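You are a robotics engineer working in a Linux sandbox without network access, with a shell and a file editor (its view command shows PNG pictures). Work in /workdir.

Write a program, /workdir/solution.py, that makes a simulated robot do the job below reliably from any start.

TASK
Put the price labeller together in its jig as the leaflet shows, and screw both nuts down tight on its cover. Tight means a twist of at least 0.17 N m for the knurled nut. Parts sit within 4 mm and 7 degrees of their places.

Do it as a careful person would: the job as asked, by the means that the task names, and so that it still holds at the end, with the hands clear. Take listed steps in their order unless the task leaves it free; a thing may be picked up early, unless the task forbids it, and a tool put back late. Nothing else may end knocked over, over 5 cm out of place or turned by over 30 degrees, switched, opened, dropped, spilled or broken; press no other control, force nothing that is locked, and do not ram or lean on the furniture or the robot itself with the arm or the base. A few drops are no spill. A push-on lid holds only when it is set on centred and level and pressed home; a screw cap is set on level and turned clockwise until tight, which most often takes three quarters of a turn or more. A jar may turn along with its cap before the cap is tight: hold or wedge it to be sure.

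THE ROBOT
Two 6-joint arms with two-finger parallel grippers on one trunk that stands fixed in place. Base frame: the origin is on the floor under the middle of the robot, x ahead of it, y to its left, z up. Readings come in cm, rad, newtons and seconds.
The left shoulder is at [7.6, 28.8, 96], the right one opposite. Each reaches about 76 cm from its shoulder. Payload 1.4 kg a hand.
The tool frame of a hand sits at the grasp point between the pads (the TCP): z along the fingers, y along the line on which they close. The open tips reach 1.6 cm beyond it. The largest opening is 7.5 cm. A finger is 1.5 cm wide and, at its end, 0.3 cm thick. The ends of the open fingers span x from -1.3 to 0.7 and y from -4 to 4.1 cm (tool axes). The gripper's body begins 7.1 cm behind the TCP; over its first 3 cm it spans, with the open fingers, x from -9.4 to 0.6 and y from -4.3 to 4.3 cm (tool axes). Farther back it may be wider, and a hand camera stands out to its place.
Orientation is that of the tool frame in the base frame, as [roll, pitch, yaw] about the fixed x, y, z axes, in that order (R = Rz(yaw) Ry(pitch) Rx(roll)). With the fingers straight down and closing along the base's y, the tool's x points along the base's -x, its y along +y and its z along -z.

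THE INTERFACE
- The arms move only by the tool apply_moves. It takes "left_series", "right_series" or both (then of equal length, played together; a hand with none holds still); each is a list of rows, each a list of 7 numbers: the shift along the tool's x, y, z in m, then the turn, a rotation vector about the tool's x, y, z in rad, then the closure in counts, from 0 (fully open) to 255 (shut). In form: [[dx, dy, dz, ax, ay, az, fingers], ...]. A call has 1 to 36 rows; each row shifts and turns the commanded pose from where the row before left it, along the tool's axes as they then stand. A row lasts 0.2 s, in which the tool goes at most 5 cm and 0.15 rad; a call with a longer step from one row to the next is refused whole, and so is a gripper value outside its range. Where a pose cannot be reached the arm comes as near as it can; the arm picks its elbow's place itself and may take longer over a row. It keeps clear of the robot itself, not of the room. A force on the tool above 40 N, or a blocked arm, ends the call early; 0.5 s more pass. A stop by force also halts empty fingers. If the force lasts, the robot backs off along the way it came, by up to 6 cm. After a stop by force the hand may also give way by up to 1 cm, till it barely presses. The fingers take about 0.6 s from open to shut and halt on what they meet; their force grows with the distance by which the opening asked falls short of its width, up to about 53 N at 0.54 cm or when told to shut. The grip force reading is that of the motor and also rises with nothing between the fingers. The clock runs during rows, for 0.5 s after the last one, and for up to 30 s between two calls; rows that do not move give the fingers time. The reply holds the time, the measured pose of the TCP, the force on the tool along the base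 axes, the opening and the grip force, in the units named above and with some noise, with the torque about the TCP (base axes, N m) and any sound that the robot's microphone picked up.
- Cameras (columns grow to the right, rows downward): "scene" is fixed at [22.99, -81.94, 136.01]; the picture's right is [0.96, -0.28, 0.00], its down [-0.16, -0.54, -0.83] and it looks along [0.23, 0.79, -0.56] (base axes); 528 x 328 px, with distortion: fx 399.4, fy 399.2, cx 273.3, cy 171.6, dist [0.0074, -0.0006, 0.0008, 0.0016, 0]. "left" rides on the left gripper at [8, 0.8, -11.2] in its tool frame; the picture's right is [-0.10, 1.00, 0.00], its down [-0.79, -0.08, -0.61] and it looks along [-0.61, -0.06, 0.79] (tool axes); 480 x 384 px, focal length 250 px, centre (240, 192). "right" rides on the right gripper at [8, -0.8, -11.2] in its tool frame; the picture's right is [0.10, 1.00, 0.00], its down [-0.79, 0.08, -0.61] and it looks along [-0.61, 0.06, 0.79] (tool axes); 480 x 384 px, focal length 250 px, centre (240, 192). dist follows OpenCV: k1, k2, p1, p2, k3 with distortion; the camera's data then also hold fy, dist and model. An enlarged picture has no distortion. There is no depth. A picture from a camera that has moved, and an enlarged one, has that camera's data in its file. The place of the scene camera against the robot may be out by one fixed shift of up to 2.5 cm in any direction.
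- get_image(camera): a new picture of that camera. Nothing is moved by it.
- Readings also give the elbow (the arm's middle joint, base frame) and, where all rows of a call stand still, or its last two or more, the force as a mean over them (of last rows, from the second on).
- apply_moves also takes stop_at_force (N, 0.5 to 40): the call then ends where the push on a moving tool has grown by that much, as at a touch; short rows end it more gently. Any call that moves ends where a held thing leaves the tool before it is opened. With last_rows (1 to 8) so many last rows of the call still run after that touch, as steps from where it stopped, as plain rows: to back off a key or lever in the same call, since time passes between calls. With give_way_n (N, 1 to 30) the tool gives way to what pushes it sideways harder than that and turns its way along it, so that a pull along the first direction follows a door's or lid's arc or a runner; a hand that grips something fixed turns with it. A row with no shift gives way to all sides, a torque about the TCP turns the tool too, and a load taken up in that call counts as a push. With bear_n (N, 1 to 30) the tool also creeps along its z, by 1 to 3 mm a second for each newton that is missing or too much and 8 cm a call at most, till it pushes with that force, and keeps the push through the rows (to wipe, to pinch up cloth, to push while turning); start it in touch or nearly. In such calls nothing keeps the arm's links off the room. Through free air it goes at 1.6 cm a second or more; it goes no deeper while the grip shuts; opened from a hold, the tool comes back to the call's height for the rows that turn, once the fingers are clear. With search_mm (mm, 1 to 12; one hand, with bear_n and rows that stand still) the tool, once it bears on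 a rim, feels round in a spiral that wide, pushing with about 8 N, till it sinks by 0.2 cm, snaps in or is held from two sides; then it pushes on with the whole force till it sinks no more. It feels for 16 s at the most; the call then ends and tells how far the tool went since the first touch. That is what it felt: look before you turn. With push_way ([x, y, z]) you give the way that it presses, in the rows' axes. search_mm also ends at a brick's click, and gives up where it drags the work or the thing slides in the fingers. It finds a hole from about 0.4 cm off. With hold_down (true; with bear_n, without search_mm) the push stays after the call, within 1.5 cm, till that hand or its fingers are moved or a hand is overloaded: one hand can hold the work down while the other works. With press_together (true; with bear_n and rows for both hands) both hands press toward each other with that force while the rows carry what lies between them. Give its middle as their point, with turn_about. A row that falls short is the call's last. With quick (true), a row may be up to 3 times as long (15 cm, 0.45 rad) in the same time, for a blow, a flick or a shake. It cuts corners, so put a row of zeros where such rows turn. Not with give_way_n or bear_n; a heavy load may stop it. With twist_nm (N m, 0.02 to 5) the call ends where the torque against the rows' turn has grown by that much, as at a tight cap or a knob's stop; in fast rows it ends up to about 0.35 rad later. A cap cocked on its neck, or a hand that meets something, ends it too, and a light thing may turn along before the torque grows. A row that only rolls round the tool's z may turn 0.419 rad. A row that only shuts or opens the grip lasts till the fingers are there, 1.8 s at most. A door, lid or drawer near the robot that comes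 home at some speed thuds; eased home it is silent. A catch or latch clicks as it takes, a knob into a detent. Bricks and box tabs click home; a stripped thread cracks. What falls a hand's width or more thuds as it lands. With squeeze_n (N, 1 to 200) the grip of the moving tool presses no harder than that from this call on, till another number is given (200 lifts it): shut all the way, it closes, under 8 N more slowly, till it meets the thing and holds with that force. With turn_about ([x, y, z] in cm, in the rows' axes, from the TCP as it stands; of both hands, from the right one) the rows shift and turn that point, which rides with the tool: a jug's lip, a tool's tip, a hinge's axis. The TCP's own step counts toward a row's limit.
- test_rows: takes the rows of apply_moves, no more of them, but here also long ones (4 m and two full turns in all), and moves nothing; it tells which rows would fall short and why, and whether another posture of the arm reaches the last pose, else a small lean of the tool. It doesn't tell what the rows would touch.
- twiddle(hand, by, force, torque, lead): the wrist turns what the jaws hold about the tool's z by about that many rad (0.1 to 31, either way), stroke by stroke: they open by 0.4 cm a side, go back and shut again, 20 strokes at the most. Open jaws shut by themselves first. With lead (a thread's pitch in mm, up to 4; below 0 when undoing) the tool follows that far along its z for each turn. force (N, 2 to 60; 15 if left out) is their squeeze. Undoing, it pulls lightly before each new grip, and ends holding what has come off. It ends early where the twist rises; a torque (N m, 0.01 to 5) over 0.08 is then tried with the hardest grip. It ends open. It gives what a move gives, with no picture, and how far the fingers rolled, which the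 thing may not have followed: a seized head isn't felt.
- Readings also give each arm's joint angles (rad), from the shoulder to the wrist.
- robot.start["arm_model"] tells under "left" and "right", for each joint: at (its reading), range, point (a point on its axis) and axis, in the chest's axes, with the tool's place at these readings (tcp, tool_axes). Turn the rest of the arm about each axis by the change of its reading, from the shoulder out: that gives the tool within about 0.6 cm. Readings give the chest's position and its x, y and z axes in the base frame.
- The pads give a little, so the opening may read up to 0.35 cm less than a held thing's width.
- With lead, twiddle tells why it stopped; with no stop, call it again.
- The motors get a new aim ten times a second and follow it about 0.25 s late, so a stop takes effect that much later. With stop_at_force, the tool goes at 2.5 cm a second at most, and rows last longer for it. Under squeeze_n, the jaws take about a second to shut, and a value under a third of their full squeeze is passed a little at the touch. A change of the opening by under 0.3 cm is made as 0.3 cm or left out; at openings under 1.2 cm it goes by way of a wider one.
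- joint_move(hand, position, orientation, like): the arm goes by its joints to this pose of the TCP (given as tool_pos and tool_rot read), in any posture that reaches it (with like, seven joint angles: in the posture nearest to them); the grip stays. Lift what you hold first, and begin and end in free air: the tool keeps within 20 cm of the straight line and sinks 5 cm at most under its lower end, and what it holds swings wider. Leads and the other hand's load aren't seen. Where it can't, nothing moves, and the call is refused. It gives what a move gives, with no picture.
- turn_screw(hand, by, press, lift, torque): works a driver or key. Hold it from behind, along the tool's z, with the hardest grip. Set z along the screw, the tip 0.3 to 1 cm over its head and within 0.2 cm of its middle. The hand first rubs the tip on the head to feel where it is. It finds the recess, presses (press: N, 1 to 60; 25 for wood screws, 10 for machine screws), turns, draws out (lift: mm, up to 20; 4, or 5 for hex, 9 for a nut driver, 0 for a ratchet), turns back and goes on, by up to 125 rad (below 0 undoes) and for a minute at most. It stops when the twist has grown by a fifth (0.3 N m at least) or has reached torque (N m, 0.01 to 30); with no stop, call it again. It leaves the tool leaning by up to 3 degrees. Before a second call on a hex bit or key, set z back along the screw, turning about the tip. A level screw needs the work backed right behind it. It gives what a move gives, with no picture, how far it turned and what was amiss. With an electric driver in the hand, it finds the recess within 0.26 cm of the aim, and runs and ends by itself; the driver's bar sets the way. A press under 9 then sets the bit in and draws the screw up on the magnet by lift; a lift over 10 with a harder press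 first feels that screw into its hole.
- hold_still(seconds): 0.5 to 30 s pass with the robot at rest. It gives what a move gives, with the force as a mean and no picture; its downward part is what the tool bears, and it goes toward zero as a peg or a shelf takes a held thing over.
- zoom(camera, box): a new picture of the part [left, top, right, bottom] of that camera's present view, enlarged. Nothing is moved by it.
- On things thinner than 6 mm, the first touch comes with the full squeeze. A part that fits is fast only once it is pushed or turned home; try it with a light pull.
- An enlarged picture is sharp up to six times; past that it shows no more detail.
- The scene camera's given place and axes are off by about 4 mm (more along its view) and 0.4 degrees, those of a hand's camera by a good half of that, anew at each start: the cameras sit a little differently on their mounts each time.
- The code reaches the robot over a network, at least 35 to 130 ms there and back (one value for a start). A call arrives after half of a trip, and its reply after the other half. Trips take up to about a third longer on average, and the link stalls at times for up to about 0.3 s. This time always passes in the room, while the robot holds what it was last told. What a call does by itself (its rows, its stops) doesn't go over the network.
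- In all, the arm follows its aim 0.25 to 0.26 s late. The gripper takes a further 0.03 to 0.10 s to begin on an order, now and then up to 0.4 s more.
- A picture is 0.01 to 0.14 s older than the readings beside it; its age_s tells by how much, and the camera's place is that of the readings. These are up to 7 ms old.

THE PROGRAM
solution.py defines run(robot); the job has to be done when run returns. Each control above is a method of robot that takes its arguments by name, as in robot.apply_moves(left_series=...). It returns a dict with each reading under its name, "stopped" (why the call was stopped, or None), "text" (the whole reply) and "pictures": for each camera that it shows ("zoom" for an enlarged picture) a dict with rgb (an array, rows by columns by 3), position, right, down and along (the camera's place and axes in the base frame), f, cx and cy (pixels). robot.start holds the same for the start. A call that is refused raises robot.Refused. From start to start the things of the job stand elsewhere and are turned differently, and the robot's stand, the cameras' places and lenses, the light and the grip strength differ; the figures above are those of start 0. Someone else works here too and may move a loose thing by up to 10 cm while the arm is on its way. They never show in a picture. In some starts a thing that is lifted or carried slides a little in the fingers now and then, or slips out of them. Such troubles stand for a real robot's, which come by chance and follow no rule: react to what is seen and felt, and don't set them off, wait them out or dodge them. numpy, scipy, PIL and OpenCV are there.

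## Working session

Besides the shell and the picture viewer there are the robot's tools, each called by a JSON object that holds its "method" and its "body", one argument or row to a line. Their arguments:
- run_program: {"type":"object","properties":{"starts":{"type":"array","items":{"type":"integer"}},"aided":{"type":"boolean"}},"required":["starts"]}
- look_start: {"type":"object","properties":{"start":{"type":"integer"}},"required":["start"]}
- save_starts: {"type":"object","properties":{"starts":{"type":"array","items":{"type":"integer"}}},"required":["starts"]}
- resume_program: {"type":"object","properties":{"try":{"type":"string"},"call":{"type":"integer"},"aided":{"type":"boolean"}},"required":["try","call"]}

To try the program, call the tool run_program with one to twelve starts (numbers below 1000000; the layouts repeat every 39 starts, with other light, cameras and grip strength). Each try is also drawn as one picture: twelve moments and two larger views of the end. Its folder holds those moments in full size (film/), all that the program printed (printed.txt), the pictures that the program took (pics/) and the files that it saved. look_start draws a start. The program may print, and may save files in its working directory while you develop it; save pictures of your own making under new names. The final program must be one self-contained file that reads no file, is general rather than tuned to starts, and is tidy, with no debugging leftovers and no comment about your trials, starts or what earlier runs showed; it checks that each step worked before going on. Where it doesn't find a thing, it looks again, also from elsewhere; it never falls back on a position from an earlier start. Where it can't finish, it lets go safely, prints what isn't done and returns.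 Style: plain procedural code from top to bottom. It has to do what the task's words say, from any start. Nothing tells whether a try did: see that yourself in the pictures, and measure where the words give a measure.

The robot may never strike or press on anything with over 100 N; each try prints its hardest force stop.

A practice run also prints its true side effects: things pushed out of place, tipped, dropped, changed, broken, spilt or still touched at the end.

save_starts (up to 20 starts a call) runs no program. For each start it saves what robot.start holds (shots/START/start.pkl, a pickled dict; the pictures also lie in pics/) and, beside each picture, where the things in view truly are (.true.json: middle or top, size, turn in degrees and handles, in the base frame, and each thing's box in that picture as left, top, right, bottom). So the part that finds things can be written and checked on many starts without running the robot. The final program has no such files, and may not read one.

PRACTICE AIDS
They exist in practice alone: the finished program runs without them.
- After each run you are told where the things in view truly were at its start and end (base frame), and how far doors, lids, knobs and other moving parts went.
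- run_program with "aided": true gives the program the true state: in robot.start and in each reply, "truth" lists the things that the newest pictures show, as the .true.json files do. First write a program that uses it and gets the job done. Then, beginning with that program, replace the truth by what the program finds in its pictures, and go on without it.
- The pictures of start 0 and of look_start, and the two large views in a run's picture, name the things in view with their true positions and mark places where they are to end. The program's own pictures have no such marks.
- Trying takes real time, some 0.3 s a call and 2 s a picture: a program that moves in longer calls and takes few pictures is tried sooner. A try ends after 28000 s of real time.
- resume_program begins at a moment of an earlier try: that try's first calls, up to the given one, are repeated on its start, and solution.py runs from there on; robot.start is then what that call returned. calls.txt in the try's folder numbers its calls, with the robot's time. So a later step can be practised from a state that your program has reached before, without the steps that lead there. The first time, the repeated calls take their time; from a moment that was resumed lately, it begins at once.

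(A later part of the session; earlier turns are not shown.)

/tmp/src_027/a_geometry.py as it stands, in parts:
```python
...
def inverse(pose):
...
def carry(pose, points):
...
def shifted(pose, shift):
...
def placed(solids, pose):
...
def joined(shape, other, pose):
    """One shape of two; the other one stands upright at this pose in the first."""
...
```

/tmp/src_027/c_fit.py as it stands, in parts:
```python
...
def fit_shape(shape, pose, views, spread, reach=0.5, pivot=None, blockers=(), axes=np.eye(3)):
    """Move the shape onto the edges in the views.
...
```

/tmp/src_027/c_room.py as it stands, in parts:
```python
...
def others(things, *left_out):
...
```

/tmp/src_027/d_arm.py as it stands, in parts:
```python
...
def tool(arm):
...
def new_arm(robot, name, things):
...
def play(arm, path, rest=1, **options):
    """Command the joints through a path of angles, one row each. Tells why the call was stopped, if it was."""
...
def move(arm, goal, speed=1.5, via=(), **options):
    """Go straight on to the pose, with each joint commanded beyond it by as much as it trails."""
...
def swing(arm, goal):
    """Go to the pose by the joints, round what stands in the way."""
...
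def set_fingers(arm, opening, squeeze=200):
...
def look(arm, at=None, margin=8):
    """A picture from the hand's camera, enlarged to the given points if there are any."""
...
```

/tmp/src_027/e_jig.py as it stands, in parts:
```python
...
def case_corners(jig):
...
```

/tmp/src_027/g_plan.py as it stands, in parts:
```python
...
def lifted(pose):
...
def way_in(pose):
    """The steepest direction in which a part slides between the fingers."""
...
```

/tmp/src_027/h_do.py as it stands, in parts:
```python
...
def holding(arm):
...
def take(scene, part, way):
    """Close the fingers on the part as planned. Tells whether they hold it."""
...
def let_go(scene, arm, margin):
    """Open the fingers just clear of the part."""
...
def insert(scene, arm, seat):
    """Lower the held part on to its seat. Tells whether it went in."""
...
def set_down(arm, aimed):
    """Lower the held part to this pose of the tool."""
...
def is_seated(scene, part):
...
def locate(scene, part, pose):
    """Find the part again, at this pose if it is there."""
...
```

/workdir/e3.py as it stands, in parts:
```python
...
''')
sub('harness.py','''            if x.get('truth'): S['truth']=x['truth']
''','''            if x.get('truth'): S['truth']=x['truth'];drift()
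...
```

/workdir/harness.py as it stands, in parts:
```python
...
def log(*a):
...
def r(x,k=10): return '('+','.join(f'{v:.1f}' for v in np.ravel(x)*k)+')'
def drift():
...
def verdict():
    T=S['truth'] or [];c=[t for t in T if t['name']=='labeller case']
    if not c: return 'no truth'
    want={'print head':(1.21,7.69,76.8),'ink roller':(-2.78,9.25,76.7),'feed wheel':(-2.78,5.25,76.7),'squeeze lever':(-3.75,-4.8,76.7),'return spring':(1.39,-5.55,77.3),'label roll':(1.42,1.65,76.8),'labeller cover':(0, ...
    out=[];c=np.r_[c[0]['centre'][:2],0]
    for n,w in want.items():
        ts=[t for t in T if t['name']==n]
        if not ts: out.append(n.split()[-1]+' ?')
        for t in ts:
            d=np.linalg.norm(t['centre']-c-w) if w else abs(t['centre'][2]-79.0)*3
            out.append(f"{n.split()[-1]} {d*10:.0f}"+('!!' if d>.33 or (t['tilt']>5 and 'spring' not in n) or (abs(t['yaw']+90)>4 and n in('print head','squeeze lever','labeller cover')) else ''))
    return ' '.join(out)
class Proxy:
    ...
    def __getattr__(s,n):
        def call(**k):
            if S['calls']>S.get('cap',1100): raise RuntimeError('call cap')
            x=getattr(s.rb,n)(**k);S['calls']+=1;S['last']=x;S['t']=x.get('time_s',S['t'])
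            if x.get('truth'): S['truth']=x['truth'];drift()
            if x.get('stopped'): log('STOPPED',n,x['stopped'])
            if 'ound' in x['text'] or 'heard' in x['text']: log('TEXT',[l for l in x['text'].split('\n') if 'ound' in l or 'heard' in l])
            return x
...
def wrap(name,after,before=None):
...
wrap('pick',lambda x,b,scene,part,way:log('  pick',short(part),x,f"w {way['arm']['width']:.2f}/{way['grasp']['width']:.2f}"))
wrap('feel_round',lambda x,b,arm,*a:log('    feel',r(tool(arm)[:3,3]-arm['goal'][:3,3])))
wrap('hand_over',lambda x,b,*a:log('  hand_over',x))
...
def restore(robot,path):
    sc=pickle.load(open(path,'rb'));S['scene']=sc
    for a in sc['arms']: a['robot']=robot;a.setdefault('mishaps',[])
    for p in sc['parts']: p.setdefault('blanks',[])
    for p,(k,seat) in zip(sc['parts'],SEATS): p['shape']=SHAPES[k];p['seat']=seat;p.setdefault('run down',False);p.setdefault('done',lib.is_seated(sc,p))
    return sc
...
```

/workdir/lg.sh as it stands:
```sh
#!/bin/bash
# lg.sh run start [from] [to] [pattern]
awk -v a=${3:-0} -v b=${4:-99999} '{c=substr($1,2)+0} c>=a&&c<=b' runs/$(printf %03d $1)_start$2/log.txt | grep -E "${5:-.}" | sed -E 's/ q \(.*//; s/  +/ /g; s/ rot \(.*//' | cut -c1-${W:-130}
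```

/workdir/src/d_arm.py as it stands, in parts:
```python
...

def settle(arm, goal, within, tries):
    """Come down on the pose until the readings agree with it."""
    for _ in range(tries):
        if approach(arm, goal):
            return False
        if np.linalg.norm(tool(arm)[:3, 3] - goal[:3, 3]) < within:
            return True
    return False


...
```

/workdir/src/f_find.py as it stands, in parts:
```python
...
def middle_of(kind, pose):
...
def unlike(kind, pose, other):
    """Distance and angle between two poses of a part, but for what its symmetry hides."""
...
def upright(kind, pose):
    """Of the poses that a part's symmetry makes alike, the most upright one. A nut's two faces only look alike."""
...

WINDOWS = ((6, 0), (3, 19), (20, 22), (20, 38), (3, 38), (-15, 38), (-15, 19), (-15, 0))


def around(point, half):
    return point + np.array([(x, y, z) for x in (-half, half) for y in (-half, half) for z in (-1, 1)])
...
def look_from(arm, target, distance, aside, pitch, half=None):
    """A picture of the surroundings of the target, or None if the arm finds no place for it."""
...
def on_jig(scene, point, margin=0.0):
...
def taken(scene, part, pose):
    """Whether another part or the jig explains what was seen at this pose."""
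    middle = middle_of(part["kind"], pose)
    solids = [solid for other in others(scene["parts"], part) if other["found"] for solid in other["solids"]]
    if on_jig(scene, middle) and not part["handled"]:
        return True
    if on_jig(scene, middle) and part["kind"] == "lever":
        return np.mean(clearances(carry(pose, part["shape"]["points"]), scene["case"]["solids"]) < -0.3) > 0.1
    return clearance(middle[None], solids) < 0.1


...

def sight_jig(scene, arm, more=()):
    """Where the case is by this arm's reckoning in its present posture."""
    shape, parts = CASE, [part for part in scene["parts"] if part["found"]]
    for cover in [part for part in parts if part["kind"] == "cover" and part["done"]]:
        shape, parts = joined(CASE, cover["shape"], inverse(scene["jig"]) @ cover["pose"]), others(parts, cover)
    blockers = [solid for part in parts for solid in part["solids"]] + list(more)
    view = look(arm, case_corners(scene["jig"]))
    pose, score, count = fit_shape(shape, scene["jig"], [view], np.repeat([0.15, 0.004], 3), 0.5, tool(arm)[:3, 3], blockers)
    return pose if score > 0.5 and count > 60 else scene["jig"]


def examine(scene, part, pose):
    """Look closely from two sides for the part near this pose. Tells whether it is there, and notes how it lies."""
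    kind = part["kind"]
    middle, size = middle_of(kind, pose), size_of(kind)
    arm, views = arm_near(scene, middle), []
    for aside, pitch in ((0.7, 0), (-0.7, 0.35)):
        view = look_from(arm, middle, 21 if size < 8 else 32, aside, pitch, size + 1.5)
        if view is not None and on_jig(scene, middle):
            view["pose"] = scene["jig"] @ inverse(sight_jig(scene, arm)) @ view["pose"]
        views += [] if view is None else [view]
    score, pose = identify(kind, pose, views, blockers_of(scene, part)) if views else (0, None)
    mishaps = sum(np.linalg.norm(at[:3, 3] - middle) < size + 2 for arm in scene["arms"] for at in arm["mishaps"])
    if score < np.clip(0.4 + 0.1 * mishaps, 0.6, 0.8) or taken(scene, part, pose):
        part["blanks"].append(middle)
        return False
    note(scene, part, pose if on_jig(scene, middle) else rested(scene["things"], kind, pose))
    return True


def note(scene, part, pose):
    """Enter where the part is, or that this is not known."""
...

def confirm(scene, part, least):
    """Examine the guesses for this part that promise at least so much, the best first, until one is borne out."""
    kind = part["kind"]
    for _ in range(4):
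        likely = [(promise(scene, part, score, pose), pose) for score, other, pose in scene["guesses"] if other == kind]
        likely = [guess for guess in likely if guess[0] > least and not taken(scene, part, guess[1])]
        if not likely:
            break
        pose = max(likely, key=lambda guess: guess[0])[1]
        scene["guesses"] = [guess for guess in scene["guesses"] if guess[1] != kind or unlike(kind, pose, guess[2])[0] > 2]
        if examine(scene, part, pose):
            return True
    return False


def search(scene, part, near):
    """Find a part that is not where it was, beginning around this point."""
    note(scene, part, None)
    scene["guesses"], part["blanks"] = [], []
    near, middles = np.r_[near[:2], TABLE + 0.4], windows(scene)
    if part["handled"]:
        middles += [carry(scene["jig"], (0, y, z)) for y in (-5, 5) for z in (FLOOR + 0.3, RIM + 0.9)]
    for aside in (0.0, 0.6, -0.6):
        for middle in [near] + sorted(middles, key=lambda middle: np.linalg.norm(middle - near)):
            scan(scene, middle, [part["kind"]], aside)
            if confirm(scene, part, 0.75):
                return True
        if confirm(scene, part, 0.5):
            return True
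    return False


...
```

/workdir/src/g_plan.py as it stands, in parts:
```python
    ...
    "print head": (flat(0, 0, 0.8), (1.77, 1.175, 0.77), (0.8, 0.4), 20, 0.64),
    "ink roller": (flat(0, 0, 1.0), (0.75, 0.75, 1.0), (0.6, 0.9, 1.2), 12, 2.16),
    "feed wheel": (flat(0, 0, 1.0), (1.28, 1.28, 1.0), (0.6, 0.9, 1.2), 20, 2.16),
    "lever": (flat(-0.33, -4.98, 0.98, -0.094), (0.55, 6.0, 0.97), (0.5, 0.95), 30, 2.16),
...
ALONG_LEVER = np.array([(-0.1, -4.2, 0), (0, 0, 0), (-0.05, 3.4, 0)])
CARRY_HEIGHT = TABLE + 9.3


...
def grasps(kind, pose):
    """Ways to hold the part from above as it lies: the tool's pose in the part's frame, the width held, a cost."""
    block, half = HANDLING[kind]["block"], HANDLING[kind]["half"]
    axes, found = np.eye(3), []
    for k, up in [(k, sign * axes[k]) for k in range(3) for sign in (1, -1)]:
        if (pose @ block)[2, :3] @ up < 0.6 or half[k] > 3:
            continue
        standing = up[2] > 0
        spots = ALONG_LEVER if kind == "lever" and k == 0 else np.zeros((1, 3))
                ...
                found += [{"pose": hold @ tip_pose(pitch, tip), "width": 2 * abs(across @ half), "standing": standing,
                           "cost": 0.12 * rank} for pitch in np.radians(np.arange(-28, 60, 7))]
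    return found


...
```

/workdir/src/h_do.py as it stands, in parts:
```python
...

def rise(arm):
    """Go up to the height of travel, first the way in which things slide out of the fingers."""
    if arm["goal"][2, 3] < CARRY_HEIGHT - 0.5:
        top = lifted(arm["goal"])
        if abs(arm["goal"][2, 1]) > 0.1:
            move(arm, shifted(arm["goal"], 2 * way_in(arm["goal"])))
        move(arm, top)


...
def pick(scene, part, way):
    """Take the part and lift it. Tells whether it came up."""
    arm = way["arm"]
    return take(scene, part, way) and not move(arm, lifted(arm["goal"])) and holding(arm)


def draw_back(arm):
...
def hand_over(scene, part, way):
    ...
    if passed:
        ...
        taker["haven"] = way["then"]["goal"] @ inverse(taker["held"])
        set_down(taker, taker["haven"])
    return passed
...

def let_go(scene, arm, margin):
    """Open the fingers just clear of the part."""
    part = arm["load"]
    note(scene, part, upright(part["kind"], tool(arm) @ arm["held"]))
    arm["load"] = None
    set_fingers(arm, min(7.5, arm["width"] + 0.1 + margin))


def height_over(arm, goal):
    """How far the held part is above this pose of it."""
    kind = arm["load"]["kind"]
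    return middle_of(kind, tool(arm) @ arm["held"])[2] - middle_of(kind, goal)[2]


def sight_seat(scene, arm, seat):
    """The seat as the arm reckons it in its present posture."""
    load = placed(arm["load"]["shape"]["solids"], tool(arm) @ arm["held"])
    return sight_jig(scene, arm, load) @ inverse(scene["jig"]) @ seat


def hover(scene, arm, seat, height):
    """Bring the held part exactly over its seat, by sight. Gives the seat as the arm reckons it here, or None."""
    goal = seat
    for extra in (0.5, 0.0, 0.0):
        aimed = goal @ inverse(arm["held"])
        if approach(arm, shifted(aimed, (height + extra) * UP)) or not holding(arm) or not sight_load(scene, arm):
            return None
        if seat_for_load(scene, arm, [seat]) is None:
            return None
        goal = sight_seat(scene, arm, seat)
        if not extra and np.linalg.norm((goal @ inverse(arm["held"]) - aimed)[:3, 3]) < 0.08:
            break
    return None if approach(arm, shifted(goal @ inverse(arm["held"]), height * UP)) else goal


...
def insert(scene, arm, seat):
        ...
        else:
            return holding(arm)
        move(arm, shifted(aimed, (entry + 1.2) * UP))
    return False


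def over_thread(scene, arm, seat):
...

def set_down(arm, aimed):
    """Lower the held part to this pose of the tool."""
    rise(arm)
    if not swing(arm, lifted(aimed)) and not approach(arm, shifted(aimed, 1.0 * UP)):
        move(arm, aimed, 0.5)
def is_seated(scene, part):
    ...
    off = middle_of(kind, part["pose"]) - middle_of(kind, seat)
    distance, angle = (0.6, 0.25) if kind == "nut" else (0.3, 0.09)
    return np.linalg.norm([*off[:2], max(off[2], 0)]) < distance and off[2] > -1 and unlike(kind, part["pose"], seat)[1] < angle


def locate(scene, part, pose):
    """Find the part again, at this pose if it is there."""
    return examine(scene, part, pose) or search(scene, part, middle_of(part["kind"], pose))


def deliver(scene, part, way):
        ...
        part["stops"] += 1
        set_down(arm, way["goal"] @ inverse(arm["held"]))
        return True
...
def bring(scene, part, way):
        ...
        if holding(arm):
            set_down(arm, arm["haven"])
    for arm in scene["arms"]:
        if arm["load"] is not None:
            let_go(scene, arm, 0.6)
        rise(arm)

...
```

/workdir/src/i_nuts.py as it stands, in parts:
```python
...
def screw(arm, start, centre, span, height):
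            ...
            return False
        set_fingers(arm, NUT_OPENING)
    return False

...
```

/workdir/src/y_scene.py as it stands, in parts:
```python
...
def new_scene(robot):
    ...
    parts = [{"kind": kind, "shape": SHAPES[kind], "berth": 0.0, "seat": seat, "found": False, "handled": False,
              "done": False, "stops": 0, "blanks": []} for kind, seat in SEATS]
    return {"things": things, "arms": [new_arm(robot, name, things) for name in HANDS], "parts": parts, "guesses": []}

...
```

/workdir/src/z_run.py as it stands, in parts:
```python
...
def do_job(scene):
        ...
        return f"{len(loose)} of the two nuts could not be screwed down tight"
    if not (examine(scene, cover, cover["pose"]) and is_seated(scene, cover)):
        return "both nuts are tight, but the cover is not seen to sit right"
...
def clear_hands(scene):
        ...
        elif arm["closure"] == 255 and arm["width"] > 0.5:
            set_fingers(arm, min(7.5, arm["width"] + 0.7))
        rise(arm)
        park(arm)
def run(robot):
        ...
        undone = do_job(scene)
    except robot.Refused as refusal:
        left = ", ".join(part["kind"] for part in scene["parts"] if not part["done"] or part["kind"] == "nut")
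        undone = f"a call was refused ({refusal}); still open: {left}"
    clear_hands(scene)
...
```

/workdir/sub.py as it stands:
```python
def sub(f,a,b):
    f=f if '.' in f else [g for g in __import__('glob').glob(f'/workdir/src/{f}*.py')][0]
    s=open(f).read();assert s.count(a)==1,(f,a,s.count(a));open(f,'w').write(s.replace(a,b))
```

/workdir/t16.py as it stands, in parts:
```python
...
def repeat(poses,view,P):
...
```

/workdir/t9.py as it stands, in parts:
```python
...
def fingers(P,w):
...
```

```bash
cd /workdir; cat lib.py; ./lg.sh 27 11 0 400 | grep -v -E 'approach' | sed -n '1,75p'
```

```text
import glob,pickle,os,sys
for _f in sorted(glob.glob('/workdir/src/*.py')): exec(compile(open(_f).read(),_f,'exec'))
from dev import show,rectify
np.set_printoptions(precision=3,suppress=True,linewidth=170)
def overlay(view,items,s=2,col=(0,255,0)):
    im=cv2.resize(view['rgb'],None,fx=s,fy=s,interpolation=cv2.INTER_CUBIC)
    for shape,pose in items:
        _,P,_=visible_edges(shape,pose,view,[])
        for u in project(view,carry(pose,P)): cv2.circle(im,(int((u[0]*s-.5)*16),int((u[1]*s-.5)*16)),int(16*max(.6,s*.6)),col,-1,cv2.LINE_AA,4)
    return im
def slim(v): return {k:x for k,x in v.items() if k!='smooth'}
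def fat(v): return dict(v,smooth=cv2.GaussianBlur(v['rgb'].astype(np.float32),(0,0),0.7))
[117] identify ink roller 0.90 (-14.6,16.6,1.1) y8 T1
[121] identify feed wheel 0.88 (5.4,20.4,2.1) y83 T1
[125] identify label roll 0.94 (21.5,34.1,1.3) y99 T0
[130] identify cover 0.81 (-2.4,-33.3,2.1) y90 T0
[134] identify nut 0.94 (-10.0,-17.6,0.8) y119 T0
[138] identify nut 0.98 (-1.2,-24.4,1.4) y14 T0
[143] identify print head 0.94 (-1.6,32.0,1.8) y109 T1
[147] identify lever 0.63 (17.4,50.8,1.2) y-82 T9
[151] identify spring 0.81 (14.4,25.0,0.4) y-164 T0
[151] SNAP 0
[151] PLAN head left cost 0.9 pitch 7 open 4.7 seat
[155] sight head 0.83 (-0.8,1.7,0.2) deg(0.1,0.3,0.4)
[159] move z9.3 (0.4,0.3,-0.4) F (0.6,0.4,-0.6) w3.54
[159] pick head True w 3.54/3.54
[160] sight head 0.83 (-1.0,0.1,-0.3) deg(-0.1,-3.0,-0.0)
[163] sight head 0.83 (0.2,-0.0,0.1) deg(0.1,1.1,0.1)
[164] jig 0.93 n736 (0.6,0.6,0.1) mrad(1.3,-1.4,1.5)
[164] off (-0.5,0.9,15.2)
[166] sight head 0.85 (0.2,0.0,-0.1) deg(-0.0,0.4,0.1)
[167] jig 0.92 n735 (0.6,0.6,0.1) mrad(2.0,-1.4,0.9)
[167] off (-0.8,-1.4,10.7)
[169] move z3.8 (0.0,0.4,3.2) F (0.0,0.9,1.4) w3.54
[169] insert True
[171] DRIFT labeller case [ 46.2 1.1 77.3 -90. ] [ 46.1 1.2 82.2 -90. ] 1
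[171] move z9.3 (-1.3,2.2,-5.3) F (-1.1,0.0,-1.5) w4.22
[173] DRIFT labeller case [ 46.1 1.2 82.2 -90. ] [56.4 9.4 84.6 13. ] 2
[175] jig 0.21 n970 (0.0,0.0,0.0) mrad(0.0,0.0,0.0)
[176] DRIFT labeller case [56.4 9.4 84.6 13. ] [ 48.8 2.8 86.3 -66. ] 13
[178] jig 0.22 n1011 (0.0,0.0,0.0) mrad(0.0,0.0,0.0)
[178] identify print head 0.07 (-0.7,6.2,2.6) y-78 T88
[179] DRIFT labeller case [ 48.8 2.8 86.3 -66. ] [ 50.4 6.2 93.9 -27. ] 2
[181] DRIFT labeller case [ 50.4 6.2 93.9 -27. ] [61.8 2.2 86.8 11. ] 21
[183] DRIFT labeller case [61.8 2.2 86.8 11. ] [ 57.1 -2.7 86.8 -68. ] 24
[184] identify print head 0.00 (10.9,1.5,2.4) y-48 T84
[185] DRIFT labeller case [ 57.1 -2.7 86.8 -68. ] [ 47.6 3.9 95.7 -30. ] 8
[187] DRIFT labeller case [ 47.6 3.9 95.7 -30. ] [32.1 45.5 99.5 28. ] 3
[191] identify print head 0.00 (9.6,-2.6,3.1) y150 T91
[193] DRIFT labeller case [32.1 45.5 99.5 28. ] [ 47.4 3.9 98.2 -30. ] 9
[195] DRIFT labeller case [ 47.4 3.9 98.2 -30. ] [32.1 45.5 99.5 28. ] 3
[199] identify print head 0.05 (12.6,-3.8,4.8) y87 T97
[201] DRIFT labeller case [32.1 45.5 99.5 28. ] [ 52. -0.1 94.5 -32. ] 12
[203] DRIFT labeller case [ 52. -0.1 94.5 -32. ] [32.2 45.5 99.2 28. ] 1
[207] identify print head 0.08 (16.2,-8.6,1.7) y-96 T90
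[209] DRIFT labeller case [32.2 45.5 99.2 28. ] [ 52.1 -0.4 94.2 -32. ] 9
[211] DRIFT labeller case [ 52.1 -0.4 94.2 -32. ] [32.2 45.5 98.7 28. ] 3
[215] identify print head 0.12 (17.1,-10.6,1.2) y-96 T12
[217] DRIFT labeller case [32.2 45.5 98.7 28. ] [ 52.4 18. 93.5 -13. ] 2
[219] DRIFT labeller case [ 52.4 18. 93.5 -13. ] [64.4 17.5 86.2 25. ] 14
[221] DRIFT labeller case [64.4 17.5 86.2 25. ] [ 61.2 10.7 86. -53. ] 16
[222] identify print head 0.00 (12.7,14.6,2.6) y45 T95
[223] DRIFT labeller case [ 61.2 10.7 86. -53. ] [32.2 45.5 98.4 28. ] 5
[229] DRIFT labeller case [32.2 45.5 98.4 28. ] [ 34.8 -4.6 92.6 -48. ] 11
[231] DRIFT labeller case [ 34.8 -4.6 92.6 -48. ] [32.2 45.7 98.2 28. ] 6
[235] identify print head 0.23 (-8.4,-7.0,2.4) y125 T101
[237] DRIFT labeller case [32.2 45.7 98.2 28. ] [ 33.6 -3.7 92.8 -49. ] 8
[239] DRIFT labeller case [ 33.6 -3.7 92.8 -49. ] [ 39.3 15.1 91.2 -22. ] 19
[241] DRIFT labeller case [ 39.3 15.1 91.2 -22. ] [50. 16.9 82.7 17. ] 12
[243] DRIFT labeller case [50. 16.9 82.7 17. ] [ 42.4 9. 85.1 -62. ] 8
[244] identify print head 0.20 (-7.1,12.8,2.3) y-171 T104
[245] DRIFT labeller case [ 42.4 9. 85.1 -62. ] [64. 21.4 93. -7. ] 11
[247] DRIFT labeller case [64. 21.4 93. -7. ] [32.2 45.7 98.2 29. ] 6
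[251] DRIFT labeller case [32.2 45.7 98.2 29. ] [52.9 38.5 92.9 12. ] 5
[253] DRIFT labeller case [52.9 38.5 92.9 12. ] [32.2 45.6 98.2 28. ] 6
[257] DRIFT labeller case [32.2 45.6 98.2 28. ] [40. 40.9 91.2 19. ] 20
[259] DRIFT labeller case [40. 40.9 91.2 19. ] [32.2 45.6 98.2 28. ] 7
[263] DRIFT labeller case [32.2 45.6 98.2 28. ] [64.3 37.6 93.1 9. ] 10
[265] DRIFT labeller case [64.3 37.6 93.1 9. ] [32.1 45.6 98.1 28. ] 7
[275] identify print head 0.22 (-8.1,-11.1,2.2) y-13 T101
[279] identify print head 0.01 (10.1,-0.9,5.5) y-150 T86
[281] DRIFT labeller case [32.1 45.6 98.1 28. ] [ 28.9 -3.8 82.6 -23. ] 12
[283] DRIFT labeller case [ 28.9 -3.8 82.6 -23. ] [ 19.7 -4.8 88.7 -102. ] 9
[284] identify print head 0.03 (-24.7,2.7,1.5) y84 T157
[285] DRIFT labeller case [ 19.7 -4.8 88.7 -102. ] [32.1 45.3 97.9 28. ] 8
[288] jig 0.19 n859 (0.0,-0.0,0.0) mrad(0.0,0.0,0.0)
[291] jig 0.22 n1152 (0.0,-0.0,0.0) mrad(0.0,0.0,0.0)
```

```bash
cd /workdir; ./lg.sh 27 9 0 2000 | grep -n -E 'PLAN|DONE|FAILED|DRIFT|identify spring|insert' | head -40; cat t34.py
```

```text
12:[165] identify spring 0.79 (-13.5,20.4,1.3) y-85 T1
16:[183] PLAN head left cost 2.7 pitch 28 open 3.5 via (-20.0,8.0,1.2) y60 T0
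28:[202] PLAN head right cost 1.9 pitch 42 open 3.5 seat
50:[224] insert True
55:[233] DONE head (0.8,0.3,-0.1) t=424
57:[233] PLAN roller left cost 0.4 pitch 21 open 2.7 seat
76:[252] insert True
81:[261] DONE roller (-0.0,0.4,-0.6) t=467
83:[261] PLAN wheel left cost 0.6 pitch 28 open 3.8 seat
102:[280] insert True
107:[289] DONE wheel (0.4,0.4,-0.1) t=507
109:[289] PLAN lever left cost 1.7 pitch 49 open 2.3 seat
128:[308] insert True
133:[318] DONE lever (0.7,-0.8,-0.7) t=557
135:[318] PLAN spring right cost 1.8 pitch 19 open 2.4 seat
155:[338] insert True
160:[348] identify spring 0.85 (1.8,-5.1,2.8) y-179 T1
161:[348] PLAN spring right cost 3.8 pitch 6 open 2.4 via (-16.0,-22.0,1.5) y-80 T0
169:[359] DRIFT feed wheel [ 53.5 1.4 76.7 -119. ] [ 53.4 0.7 78.3 -120. ] 15
170:[359] DRIFT ink roller [ 53.4 5.4 76.7 -140. ] [ 53.3 4.6 77.3 -141. ] 15
171:[359] DRIFT print head [ 57.5 3.8 76.8 -91. ] [ 57.4 3.1 77.8 -90. ] 15
172:[359] DRIFT squeeze lever [ 52.4 -8.9 76.7 -90. ] [ 52.3 -9.1 80.7 -90. ] 11
173:[359] DRIFT labeller case [ 56.2 -3.9 77.3 -90. ] [ 56.2 -4.2 80.2 -90. ] 15
177:[361] DRIFT feed wheel [ 53.4 0.7 78.3 -120. ] [ 44.6 -3.2 76. -108. ] 18
178:[361] DRIFT ink roller [ 53.3 4.6 77.3 -141. ] [ 43.8 0.8 76. -142. ] 18
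179:[361] DRIFT print head [ 57.4 3.1 77.8 -90. ] [ 47.8 -0.1 77.3 -79. ] 18
180:[361] DRIFT squeeze lever [ 52.3 -9.1 80.7 -90. ] [ 45.9 -13.2 75.6 -75. ] 19
181:[361] DRIFT labeller case [ 56.2 -4.2 80.2 -90. ] [ 48.1 -7.8 77.4 -79. ] 18
185:[370] identify spring 0.80 (-16.1,-21.8,1.3) y-80 T1
186:[370] PLAN spring right cost 1.8 pitch 14 open 2.4 seat
211:[394] insert True
216:[404] identify spring 0.88 (1.4,-5.6,1.9) y180 T1
217:[404] PLAN spring none
220:[410] identify spring 1.00 (1.4,-5.5,1.7) y179 T1
221:[410] PLAN spring none
224:[416] identify spring 1.00 (1.7,-5.5,1.2) y179 T2
225:[416] PLAN spring none
228:[422] identify spring 1.00 (1.5,-5.6,1.6) y1 T0
229:[422] PLAN spring none
232:[428] identify spring 1.00 (1.2,-5.8,2.3) y-1 T1
from vv import *
import time
sc=pickle.load(open('runs/020_start5/scene_3.pkl','rb'))
for a in sc['arms']: a['mishaps']=[]
p=sc['parts'][3];print([t for t in V(20,5)[60]['truth'] if 'lever' in t['name'] or 'parts board' in t['name']])
print(middle_of('lever',p['pose']));note(sc,p,rested(sc['things'],'lever',shifted(p['pose'],.4*UP)));print(middle_of('lever',p['pose']))
t=time.time();w=plan(sc,p);print(time.time()-t)
print(w['arm']['name'],w['cost'],w['opening'],w['goal'],w['then']['cost'],w['then']['goal'])
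for a,g in((w['arm'],w['grasp']),(w['then']['arm'],w['then']['grasp'])): T=w['goal']@g['pose'];print(a['name'],T,angles_for(a,T),g['pose'][:3,3])
```

```bash
cd /workdir; cat > t36.py <<'E'
import re,glob,collections,numpy as np
D=collections.defaultdict(list);J=[]
for f in sorted(glob.glob('runs/02[0-7]_start*/log.txt')):
    bad=False
    for l in open(f):
        if 'DRIFT labeller case' in l: bad=True
        if bad: continue
        m=re.search(r'identify ([a-z ]+) (\d\.\d\d) \((.*?)\)',l)
        if m:
            x,y,z=map(float,m[3].split(','));D[m[1],abs(x)<7.2 and abs(y)<14.2].append((float(m[2]),f[5:16],l.split()[0]))
        m=re.search(r' jig (\d\.\d\d) n(\d+)',l)
        if m: J.append((float(m[1]),int(m[2]),f[5:16],l.split()[0]))
for k in sorted(D): print(k,len(D[k]),' '.join(f'{s[0]:.2f}' for s in sorted(D[k])[:26]))
J.sort();print(len(J),np.percentile([j[0] for j in J],[0,1,5,25,50,75]),J[:8],sorted(j[1] for j in J)[:10])
E
python t36.py; ./lg.sh 27 0 0 260 'identify|SEARCH|SNAP' | head -40
```

```text
('cover', False) 18 0.77 0.81 0.81 0.84 0.85 0.86 0.87 0.87 0.87 0.88 0.89 0.89 0.89 0.90 0.91 0.91 0.92 0.93
('cover', True) 12 0.73 0.75 0.75 0.80 0.80 0.82 0.83 0.83 0.84 0.84 0.85 0.86
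('feed wheel', False) 24 0.78 0.86 0.87 0.88 0.89 0.90 0.91 0.93 0.93 0.94 0.94 0.96 0.98 0.99 0.99 0.99 0.99 0.99 0.99 0.99 0.99 1.00 1.00 1.00
('feed wheel', True) 16 0.98 0.98 0.99 0.99 0.99 0.99 0.99 0.99 0.99 1.00 1.00 1.00 1.00 1.00 1.00 1.00
('ink roller', False) 16 0.87 0.87 0.88 0.88 0.89 0.89 0.89 0.90 0.90 0.90 0.91 0.91 0.92 0.92 0.92 0.99
('ink roller', True) 17 0.90 0.93 0.94 0.95 0.95 0.95 0.95 0.95 0.96 0.97 0.97 0.97 0.98 0.98 0.98 0.99 0.99
('label roll', False) 30 0.07 0.07 0.09 0.13 0.23 0.24 0.25 0.27 0.29 0.34 0.41 0.41 0.42 0.42 0.78 0.81 0.85 0.86 0.89 0.92 0.92 0.92 0.93 0.93 0.93 0.93
('label roll', True) 12 0.83 0.88 0.88 0.89 0.90 0.90 0.91 0.93 0.93 0.93 0.93 0.94
('lever', False) 37 0.17 0.25 0.38 0.39 0.41 0.43 0.46 0.48 0.52 0.57 0.59 0.63 0.63 0.73 0.75 0.77 0.77 0.78 0.78 0.81 0.84 0.84 0.86 0.86 0.88 0.88
('lever', True) 30 0.47 0.52 0.52 0.54 0.54 0.58 0.69 0.70 0.73 0.74 0.74 0.75 0.76 0.77 0.88 0.89 0.90 0.90 0.90 0.91 0.91 0.92 0.92 0.93 0.93 0.94
('nut', False) 40 0.00 0.90 0.91 0.94 0.94 0.94 0.94 0.96 0.96 0.96 0.96 0.96 0.97 0.97 0.97 0.97 0.97 0.97 0.97 0.97 0.98 0.98 0.98 0.98 0.98 0.98
('nut', True) 52 0.00 0.00 0.00 0.00 0.00 0.00 0.00 0.00 0.00 0.00 0.00 0.00 0.00 0.00 0.00 0.00 0.00 0.00 0.00 0.00 0.00 0.00 0.00 0.31 0.91 0.93
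('print head', False) 58 0.00 0.02 0.12 0.14 0.14 0.16 0.17 0.22 0.22 0.25 0.25 0.27 0.30 0.32 0.32 0.33 0.33 0.35 0.35 0.35 0.35 0.36 0.38 0.39 0.39 0.39
('print head', True) 98 0.05 0.13 0.15 0.16 0.16 0.16 0.20 0.21 0.23 0.23 0.23 0.24 0.24 0.25 0.26 0.26 0.26 0.27 0.29 0.29 0.29 0.29 0.29 0.30 0.30 0.31
('spring', False) 17 0.71 0.73 0.74 0.76 0.78 0.79 0.80 0.81 0.81 0.82 0.83 0.85 0.86 0.86 0.86 0.87 0.88
('spring', True) 15 0.79 0.80 0.83 0.83 0.84 0.85 0.86 0.86 0.86 0.87 0.87 0.89 0.91 0.93 0.94
776 [0.2  0.24 0.36 0.81 0.88 0.91] [(0.2, 259, '020_start6/', '[699]'), (0.21, 252, '020_start6/', '[631]'), (0.21, 265, '020_start6/', '[833]'), (0.22, 251, '020_start6/', '[623]'), (0.23, 247, '020_start6/', '[895]'), (0.23, 251, '020_start6/', '[562]'), (0.23, 254, '020_start6/', '[793]'), (0.24, 265, '020_start6/', '[691]')] [34, 39, 66, 72, 79, 85, 86, 103, 104, 105]
[119] identify ink roller 0.87 (-20.4,36.8,0.9) y32 T1
[123] identify feed wheel 0.93 (-20.5,24.9,0.9) y49 T0
[127] identify label roll 0.42 (22.1,46.3,2.9) y-90 T83
[131] identify label roll 0.34 (-19.6,44.2,2.7) y-90 T78
[136] identify label roll 0.13 (4.8,-24.6,3.2) y59 T87
[141] identify label roll 0.25 (4.6,46.3,3.8) y90 T67
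[146] identify cover 0.91 (-2.6,-29.7,2.0) y91 T0
[150] identify nut 1.00 (10.1,-2.5,0.5) y-130 T0
[155] identify nut 0.94 (-21.3,5.0,0.7) y-22 T1
[159] identify print head 0.88 (-0.8,34.6,1.9) y-0 T1
[164] identify lever 0.88 (-14.4,2.9,1.2) y22 T2
[169] identify spring 0.74 (-19.6,13.5,0.5) y-92 T3
[169] SNAP 0
[213] identify print head 0.69 (1.5,7.7,2.7) y-1 T1
[213] SNAP 1
[244] identify ink roller 0.95 (-2.5,9.2,2.6) y-15 T1
[244] SNAP 2
```

```bash
cd /workdir; cat >> t36.py <<'E'
J=[j for j in J if j[2]!='020_start6/'];print(len(J),np.percentile([j[0] for j in J],[0,1,5,25,50,75]),J[:12]);print(sorted(J,key=lambda j:j[1])[:12])
E
python t36.py | tail -2; ./lg.sh 27 3 225 275 | head -50
```

```text
684 [0.51   0.5783 0.66   0.83   0.88   0.91  ] [(0.51, 516, '020_start8/', '[586]'), (0.51, 534, '020_start8/', '[583]'), (0.53, 287, '020_start2/', '[772]'), (0.54, 401, '020_start7/', '[548]'), (0.55, 667, '020_start7/', '[767]'), (0.56, 617, '020_start7/', '[909]'), (0.57, 652, '027_start3/', '[789]'), (0.58, 495, '020_start8/', '[591]'), (0.59, 150, '020_start1/', '[589]'), (0.6, 138, '020_start1/', '[595]'), (0.6, 462, '020_start7/', '[752]'), (0.6, 633, '020_start7/', '[558]')]
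[(1.0, 34, '020_start8/', '[363]'), (1.0, 39, '020_start8/', '[366]'), (0.76, 66, '020_start4/', '[379]'), (0.82, 72, '020_start4/', '[362]'), (0.89, 79, '020_start4/', '[373]'), (0.84, 85, '020_start4/', '[376]'), (0.86, 86, '020_start4/', '[365]'), (0.87, 104, '027_start6/', '[419]'), (0.83, 106, '027_start6/', '[415]'), (0.86, 113, '027_start3/', '[423]'), (0.85, 115, '027_start6/', '[412]'), (0.8, 119, '020_start1/', '[600]')]
[225] jig 0.84 n907 (0.7,-0.3,0.3) mrad(-0.1,1.0,2.2)
[225] off (-1.6,1.7,29.7)
[226] approach (0.4,0.5,-0.2)
[227] sight wheel 1.00 (0.0,-0.1,0.0) deg(0.0,0.0,-0.0)
[228] jig 0.85 n888 (0.6,-0.1,0.2) mrad(0.3,1.8,3.1)
[228] off (0.6,0.3,26.0)
[229] approach (0.6,-0.4,0.8)
[230] move z5.1 (0.2,0.7,0.2) F (-0.3,0.8,0.5) w2.48
[231] move z3.5 (-0.5,-0.3,2.8) F (-0.7,0.1,2.6) w2.48
[231] insert True
[233] move z9.3 (0.1,1.6,-0.9) F (-0.6,-0.2,-1.0) w3.20
[237] jig 0.91 n1144 (0.9,0.9,-0.3) mrad(1.5,0.8,-1.8)
[240] jig 0.92 n864 (0.5,0.5,0.2) mrad(-1.4,0.0,-1.9)
[240] identify feed wheel 1.00 (-2.5,5.3,2.6) y121 T1
[240] DONE wheel (0.4,0.5,-0.2) t=400
[240] SNAP 3
[240] PLAN lever left cost 1.5 pitch 28 open 2.3 seat
[243] approach (-2.3,0.6,-1.1)
[244] sight lever 0.75 (0.8,-1.6,0.1) deg(1.0,0.5,0.2)
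[245] approach (0.8,-1.0,-0.7)
[246] approach (1.3,1.0,-0.6)
[247] approach (-0.8,1.2,-0.9)
[248] approach (0.2,-0.0,-0.4)
[250] move z9.3 (0.5,0.8,1.3) F (-0.4,0.3,-1.4) w1.22
[250] pick lever True w 1.22/1.10
[251] sight lever 0.61 (0.2,0.4,0.5) deg(0.1,0.5,-0.3)
[253] approach (-1.7,4.9,-5.7)
[254] sight lever 0.69 (0.3,0.1,-0.5) deg(0.3,0.2,-0.0)
[255] jig 0.87 n598 (-1.1,-0.2,0.1) mrad(-1.4,0.0,-1.9)
[255] off (-0.9,5.9,26.3)
[256] approach (-3.0,3.2,-4.5)
[257] sight lever 0.69 (0.0,0.0,-0.1) deg(0.0,0.0,-0.0)
[258] jig 0.87 n588 (-1.1,-0.8,0.1) mrad(-1.4,0.4,-4.2)
[258] off (-3.4,3.9,21.9)
[259] approach (-1.0,-0.3,2.5)
[260] move z5.2 (-0.2,0.6,-1.5) F (-2.7,2.5,1.0) w1.22
[261] move z3.6 (0.3,-0.5,2.9) F (-1.8,2.0,1.3) w1.22
[261] insert True
[263] move z9.3 (0.5,-0.6,-0.0) F (-0.6,0.4,-1.1) w1.94
[267] jig 0.92 n895 (-1.5,1.1,-0.8) mrad(-2.2,-2.5,0.2)
[270] jig 0.95 n1009 (0.9,-1.1,0.3) mrad(0.3,-0.7,-3.2)
[270] identify lever 0.93 (-3.4,-4.8,2.6) y0 T2
[270] DONE lever (1.1,-0.3,-0.7) t=456
[270] SNAP 4
[270] PLAN spring left cost 2.7 pitch 21 open 2.4 seat
[274] approach (-2.4,1.0,-1.0)
[275] sight spring 0.84 (1.4,0.1,-1.4) deg(-0.1,0.1,-1.2)
```

```bash
cd /workdir; cp -r src /tmp/src_027b; cat > /tmp/ed.py <<'E'
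import sys;sys.path.insert(0,'/workdir')
from sub import sub
# --- the case by sight
sub('f_find','''def sight_jig(scene, arm, more=()):
    """Where the case is by this arm's reckoning in its present posture."""
    shape, parts = CASE, [part for part in scene["parts"] if part["found"]]
    for cover in [part for part in parts if part["kind"] == "cover" and part["done"]]:
        shape, parts = joined(CASE, cover["shape"], inverse(scene["jig"]) @ cover["pose"]), others(parts, cover)
    blockers = [solid for part in parts for solid in part["solids"]] + list(more)
    view = look(arm, case_corners(scene["jig"]))
    pose, score, count = fit_shape(shape, scene["jig"], [view], np.repeat([0.15, 0.004], 3), 0.5, tool(arm)[:3, 3], blockers)
    return pose if score > 0.5 and count > 60 else scene["jig"]
''','''def sight_jig(scene, arm, lift=None):
    """Where the case is by this arm's reckoning in its present posture; it may have been lifted by so much."""
    jig, shape, parts = scene["jig"], CASE, [part for part in scene["parts"] if part["found"]]
    for cover in [part for part in parts if part["kind"] == "cover" and part["placed"]]:
        shape, parts = joined(CASE, cover["shape"], inverse(jig) @ cover["pose"]), others(parts, cover)
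    blockers = [solid for part in parts for solid in part["solids"]]
    if arm["load"] is not None:
        blockers += placed(arm["load"]["shape"]["solids"], tool(arm) @ arm["held"])
    view = look(arm, case_corners(jig))
    starts = [(jig, 0.004)] + ([] if lift is None else [(shifted(jig, lift), 0.03)])
    fits = [fit_shape(shape, start, [view], np.repeat([0.15, tilt], 3), 0.5, tool(arm)[:3, 3], blockers)
            for start, tilt in starts]
    pose, score, count = max(fits, key=lambda fit: fit[1])
    scene["case missed"] = scene["case missed"] + 1 if score < 0.42 else 0
    if scene["case missed"] > 6:
        raise LookupError("the case is no longer seen in its jig")
    return pose if score >= 0.42 and count > 60 else jig
'''.replace('part["placed"]','part["done"]'))
sub('y_scene','''    return {"things": things, "arms": [new_arm(robot, name, things) for name in HANDS], "parts": parts, "guesses": []}''',
'''    return {"things": things, "arms": [new_arm(robot, name, things) for name in HANDS], "parts": parts, "guesses": [],
            "case missed": 0}''')
sub('y_scene','''"stops": 0, "blanks": []}''','''"stops": 0, "looks": 0, "blanks": []}''')
sub('h_do','''    load = placed(arm["load"]["shape"]["solids"], tool(arm) @ arm["held"])
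    return sight_jig(scene, arm, load) @ inverse(scene["jig"]) @ seat''','''    return sight_jig(scene, arm) @ inverse(scene["jig"]) @ seat''')
sub('h_do','''def rise(arm):
    """Go up to the height of travel, first the way in which things slide out of the fingers."""
    if arm["goal"][2, 3] < CARRY_HEIGHT - 0.5:
        top = lifted(arm["goal"])
        if abs(arm["goal"][2, 1]) > 0.1:
            move(arm, shifted(arm["goal"], 2 * way_in(arm["goal"])))
        move(arm, top)
''','''def let_go(scene, arm, margin):
    """Stop pressing, and open the fingers by so much."""
    relax(arm)
    part, arm["load"] = arm["load"], None
    if part is not None:
        note(scene, part, upright(part["kind"], tool(arm) @ arm["held"]))
    set_fingers(arm, arm["width"] + 0.1 + margin)


def lifts_case(scene, arm):
    """Lift the hand a little out of the case. If the case comes along, set it back and tell so."""
    low = tool(arm)
    if not on_jig(scene, low[:3, 3]) or low[2, 3] > TABLE + 7:
        return False
    move(arm, shifted(low, 1.0 * way_in(low)), 0.5)
    here = tool(arm)[:3, 3]
    if carry(sight_jig(scene, arm, here - low[:3, 3]) @ inverse(scene["jig"]), here)[2] < here[2] + 0.45:
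        return False
    move(arm, low, 0.3)
    return True


def rise(scene, arm):
    """Go up to the height of travel, first the way in which things slide out of the fingers."""
    if arm["goal"][2, 3] < CARRY_HEIGHT - 0.5:
        top = lifted(arm["goal"])
        for margin in (0.6, 0.6, -1.6, 2.0):
            if not lifts_case(scene, arm):
                break
            let_go(scene, arm, margin)
        if abs(arm["goal"][2, 1]) > 0.1:
            move(arm, shifted(arm["goal"], 2 * way_in(arm["goal"])))
        move(arm, top)
''')
sub('h_do','''def let_go(scene, arm, margin):
    """Open the fingers just clear of the part."""
    part = arm["load"]
    note(scene, part, upright(part["kind"], tool(arm) @ arm["held"]))
    arm["load"] = None
    set_fingers(arm, min(7.5, arm["width"] + 0.1 + margin))


''','')
sub('h_do','''    arm = way["arm"]
    return take(scene, part, way) and not move(arm, lifted(arm["goal"])) and holding(arm)''','''    arm = way["arm"]
    if take(scene, part, way):
        rise(scene, arm)
    return arm["in_step"] and holding(arm)''')
sub('h_do','set_down(taker, taker["haven"])','set_down(scene, taker, taker["haven"])')
sub('h_do','''def set_down(arm, aimed):
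    """Lower the held part to this pose of the tool."""
    rise(arm)
    if not swing(arm, lifted(aimed)) and not''','''def set_down(scene, arm, aimed):
    """Lower the held part to this pose of the tool."""
    rise(scene, arm)
    if holding(arm) and not swing(arm, lifted(aimed)) and not''')
sub('h_do','set_down(arm, way["goal"]','set_down(scene, arm, way["goal"]')
sub('h_do','set_down(arm, arm["haven"])','set_down(scene, arm, arm["haven"])')
sub('h_do','''            let_go(scene, arm, 0.6)
        rise(arm)''','''            let_go(scene, arm, 0.6)
        rise(scene, arm)''')
sub('h_do','''            return holding(arm)
        move(arm, shifted(aimed, (entry + 1.2) * UP))
    return False''','''            return holding(arm)
        if not holding(arm) or lifts_case(scene, arm):
            return holding(arm)
        move(arm, shifted(aimed, (entry + 1.2) * UP))
    return False''')
sub('i_nuts','''        set_fingers(arm, NUT_OPENING)
        rise(arm)''','''        relax(arm)
        set_fingers(arm, NUT_OPENING)
        rise(scene, arm)''')
sub('z_run','set_down(arm, arm["haven"])','set_down(scene, arm, arm["haven"])')
sub('z_run','''            set_fingers(arm, min(7.5, arm["width"] + 0.7))
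        rise(arm)''','''            let_go(scene, arm, 0.6)
        rise(scene, arm)''')
sub('d_arm','''def settle(arm''','''def relax(arm):
    """Command the joints to where they are, so that the hand presses on nothing."""
    arm["goal"] = tool(arm)
    return play(arm, [arm["angles"] + arm["trail"]])


def settle(arm''')
# --- seated, second opinion
sub('h_do','''    distance, angle = (0.6, 0.25) if kind == "nut" else (0.3, 0.09)
    return np.linalg.norm([*off[:2], max(off[2], 0)]) < distance and off[2] > -1 and unlike(kind, part["pose"], seat)[1] < angle
''','''    aside, above, angle = {"nut": (0.6, 0.55, 0.25), "spring": (0.7, 0.35, 0.1)}.get(kind, (0.35, 0.3, 0.09))
    return np.linalg.norm(off[:2]) < aside and -1 < off[2] < above and unlike(kind, part["pose"], seat)[1] < angle
''')
sub('h_do','''    """Find the part again, at this pose if it is there."""
    return examine(scene, part, pose) or search(scene, part, middle_of(part["kind"], pose))
''','''    """Find the part again, at this pose if it is there. Near its seat, a doubtful look is repeated from elsewhere."""
    seat = scene["jig"] @ part["seat"]
    found = examine(scene, part, pose, FAIR)
    if unlike(part["kind"], part["pose"], seat)[0] < 1.5 and not (found and is_seated(scene, part)):
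        found = examine(scene, part, seat, FAIR) or found
    return found or search(scene, part, middle_of(part["kind"], pose))
''')
sub('f_find','''def examine(scene, part, pose):''','''def examine(scene, part, pose, least):''')
sub('f_find','''    for aside, pitch in ((0.7, 0), (-0.7, 0.35)):
        view = look_from(arm, middle, 21''','''    part["looks"] += 1
    for aside, pitch in SIDE_VIEWS[part["looks"] % len(SIDE_VIEWS)]:
        view = look_from(arm, middle, 21''')
sub('f_find','''score < np.clip(0.4 + 0.1 * mishaps, 0.6, 0.8) or''','''score < np.clip(0.4 + 0.1 * mishaps, least, 0.8) or''')
sub('f_find','''(-15, 19), (-15, 0))
''','''(-15, 19), (-15, 0))
SIDE_VIEWS = (((0.7, 0), (-0.7, 0.35)), ((-0.8, 0), (0.6, 0.35)), ((1.1, 0.1), (-0.2, 0.2)))
SURE, FAIR = 0.68, 0.6
''')
sub('f_find','''def confirm(scene, part, least):
    """Examine the guesses for this part that promise at least so much, the best first, until one is borne out."""''','''def confirm(scene, part, hope, least):
    """Examine the guesses for this part that promise more than the hope, the best first, until one is borne out."""''')
sub('f_find','if guess[0] > least and not taken','if guess[0] > hope and not taken')
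sub('f_find','''        if examine(scene, part, pose):
            return True''','''        if examine(scene, part, pose, least):
            return True''')
sub('f_find','''    for aside in (0.0, 0.6, -0.6):
        for middle in [near]''','''    for aside, least in ((0.0, SURE), (0.6, FAIR), (-0.6, FAIR)):
        for middle in [near]''')
sub('f_find','confirm(scene, part, 0.75):','confirm(scene, part, 0.75, least):')
sub('f_find','''        if confirm(scene, part, 0.5):''','''        if confirm(scene, part, 0.5, least):''')
sub('f_find','''        confirm(scene, part, 0.5)
''','''        confirm(scene, part, 0.5, SURE)
''')
sub('f_find','''    solids = [solid for other in others(scene["parts"], part) if other["found"] for solid in other["solids"]]
''','''    solids = [solid for thing in others(scene["things"], part) if thing["kind"] in (*SHAPES, "goods", "leaflet")
              for solid in thing["solids"]]
''')
sub('f_find','"""Whether another part or the jig explains','"""Whether another thing or the jig explains')
sub('z_run','examine(scene, cover, cover["pose"]) and','locate(scene, cover, cover["pose"]) and')
sub('z_run','''    except robot.Refused as refusal:''','''    except (robot.Refused, LookupError) as trouble:''')
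sub('z_run','''f"a call was refused ({refusal}); still open: {left}"''','''f"{trouble}; still open: {left}"''')
# --- reach
sub('g_plan','for pitch in np.radians(np.arange(-28, 60, 7))]','for pitch in PITCHES]')
sub('g_plan','CARRY_HEIGHT = TABLE + 9.3\n','PITCHES = np.radians(np.r_[-28:43:7, 46:62:3])\nCARRY_HEIGHT = TABLE + 9.3\n')
sub('g_plan','(0.75, 0.75, 1.0), (0.6, 0.9, 1.2)','(0.75, 0.75, 1.0), (0.6, 0.9, 1.2, 1.45)')
sub('g_plan','(1.28, 1.28, 1.0), (0.6, 0.9, 1.2)','(1.28, 1.28, 1.0), (0.6, 0.9, 1.2, 1.45)')
sub('harness.py','''    for p in sc['parts']: p.setdefault('blanks',[])''','''    sc.setdefault('case missed',0)
    for p in sc['parts']: p.setdefault('blanks',[]);p.setdefault('looks',0)''')
sub('harness.py',"T=S['truth'] or [];c=","T=[t for ts in S.get('seen',{}).values() for t in ts];c=")
sub('harness.py',"S['truth']=x['truth'];drift()","S['truth']=x['truth'];drift();S.setdefault('seen',{}).update({t['name']:[u for u in x['truth'] if u['name']==t['name']] for t in x['truth']})")
sub('harness.py',"wrap('feel_round'","wrap('lifts_case',lambda x,b,*a:x and log('  LIFTS CASE'))\nwrap('relax',lambda x,b,arm:log('    relax',r(tool(arm)[:3,3]-b),'F',r(arm['force'],1)),lambda arm:tool(arm)[:3,3])\nwrap('feel_round'")
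E
python /tmp/ed.py && grep -n "rise(\|set_down(\|examine(\|confirm(" src/*.py | grep -v def | cut -c1-150
```

```text
src/f_find.py:481:        if examine(scene, part, pose, least):
src/f_find.py:496:            if confirm(scene, part, 0.75, least):
src/f_find.py:498:        if confirm(scene, part, 0.5, least):
src/f_find.py:508:        confirm(scene, part, 0.5, SURE)
src/h_do.py:103:        rise(scene, arm)
src/h_do.py:133:        set_down(scene, taker, taker["haven"])
src/h_do.py:241:    rise(scene, arm)
src/h_do.py:258:    found = examine(scene, part, pose, FAIR)
src/h_do.py:260:        found = examine(scene, part, seat, FAIR) or found
src/h_do.py:271:        set_down(scene, arm, way["goal"] @ inverse(arm["held"]))
src/h_do.py:284:            set_down(scene, arm, arm["haven"])
src/h_do.py:288:        rise(scene, arm)
src/i_nuts.py:111:        rise(scene, arm)
src/z_run.py:42:                set_down(scene, arm, arm["haven"])
src/z_run.py:46:        rise(scene, arm)
```

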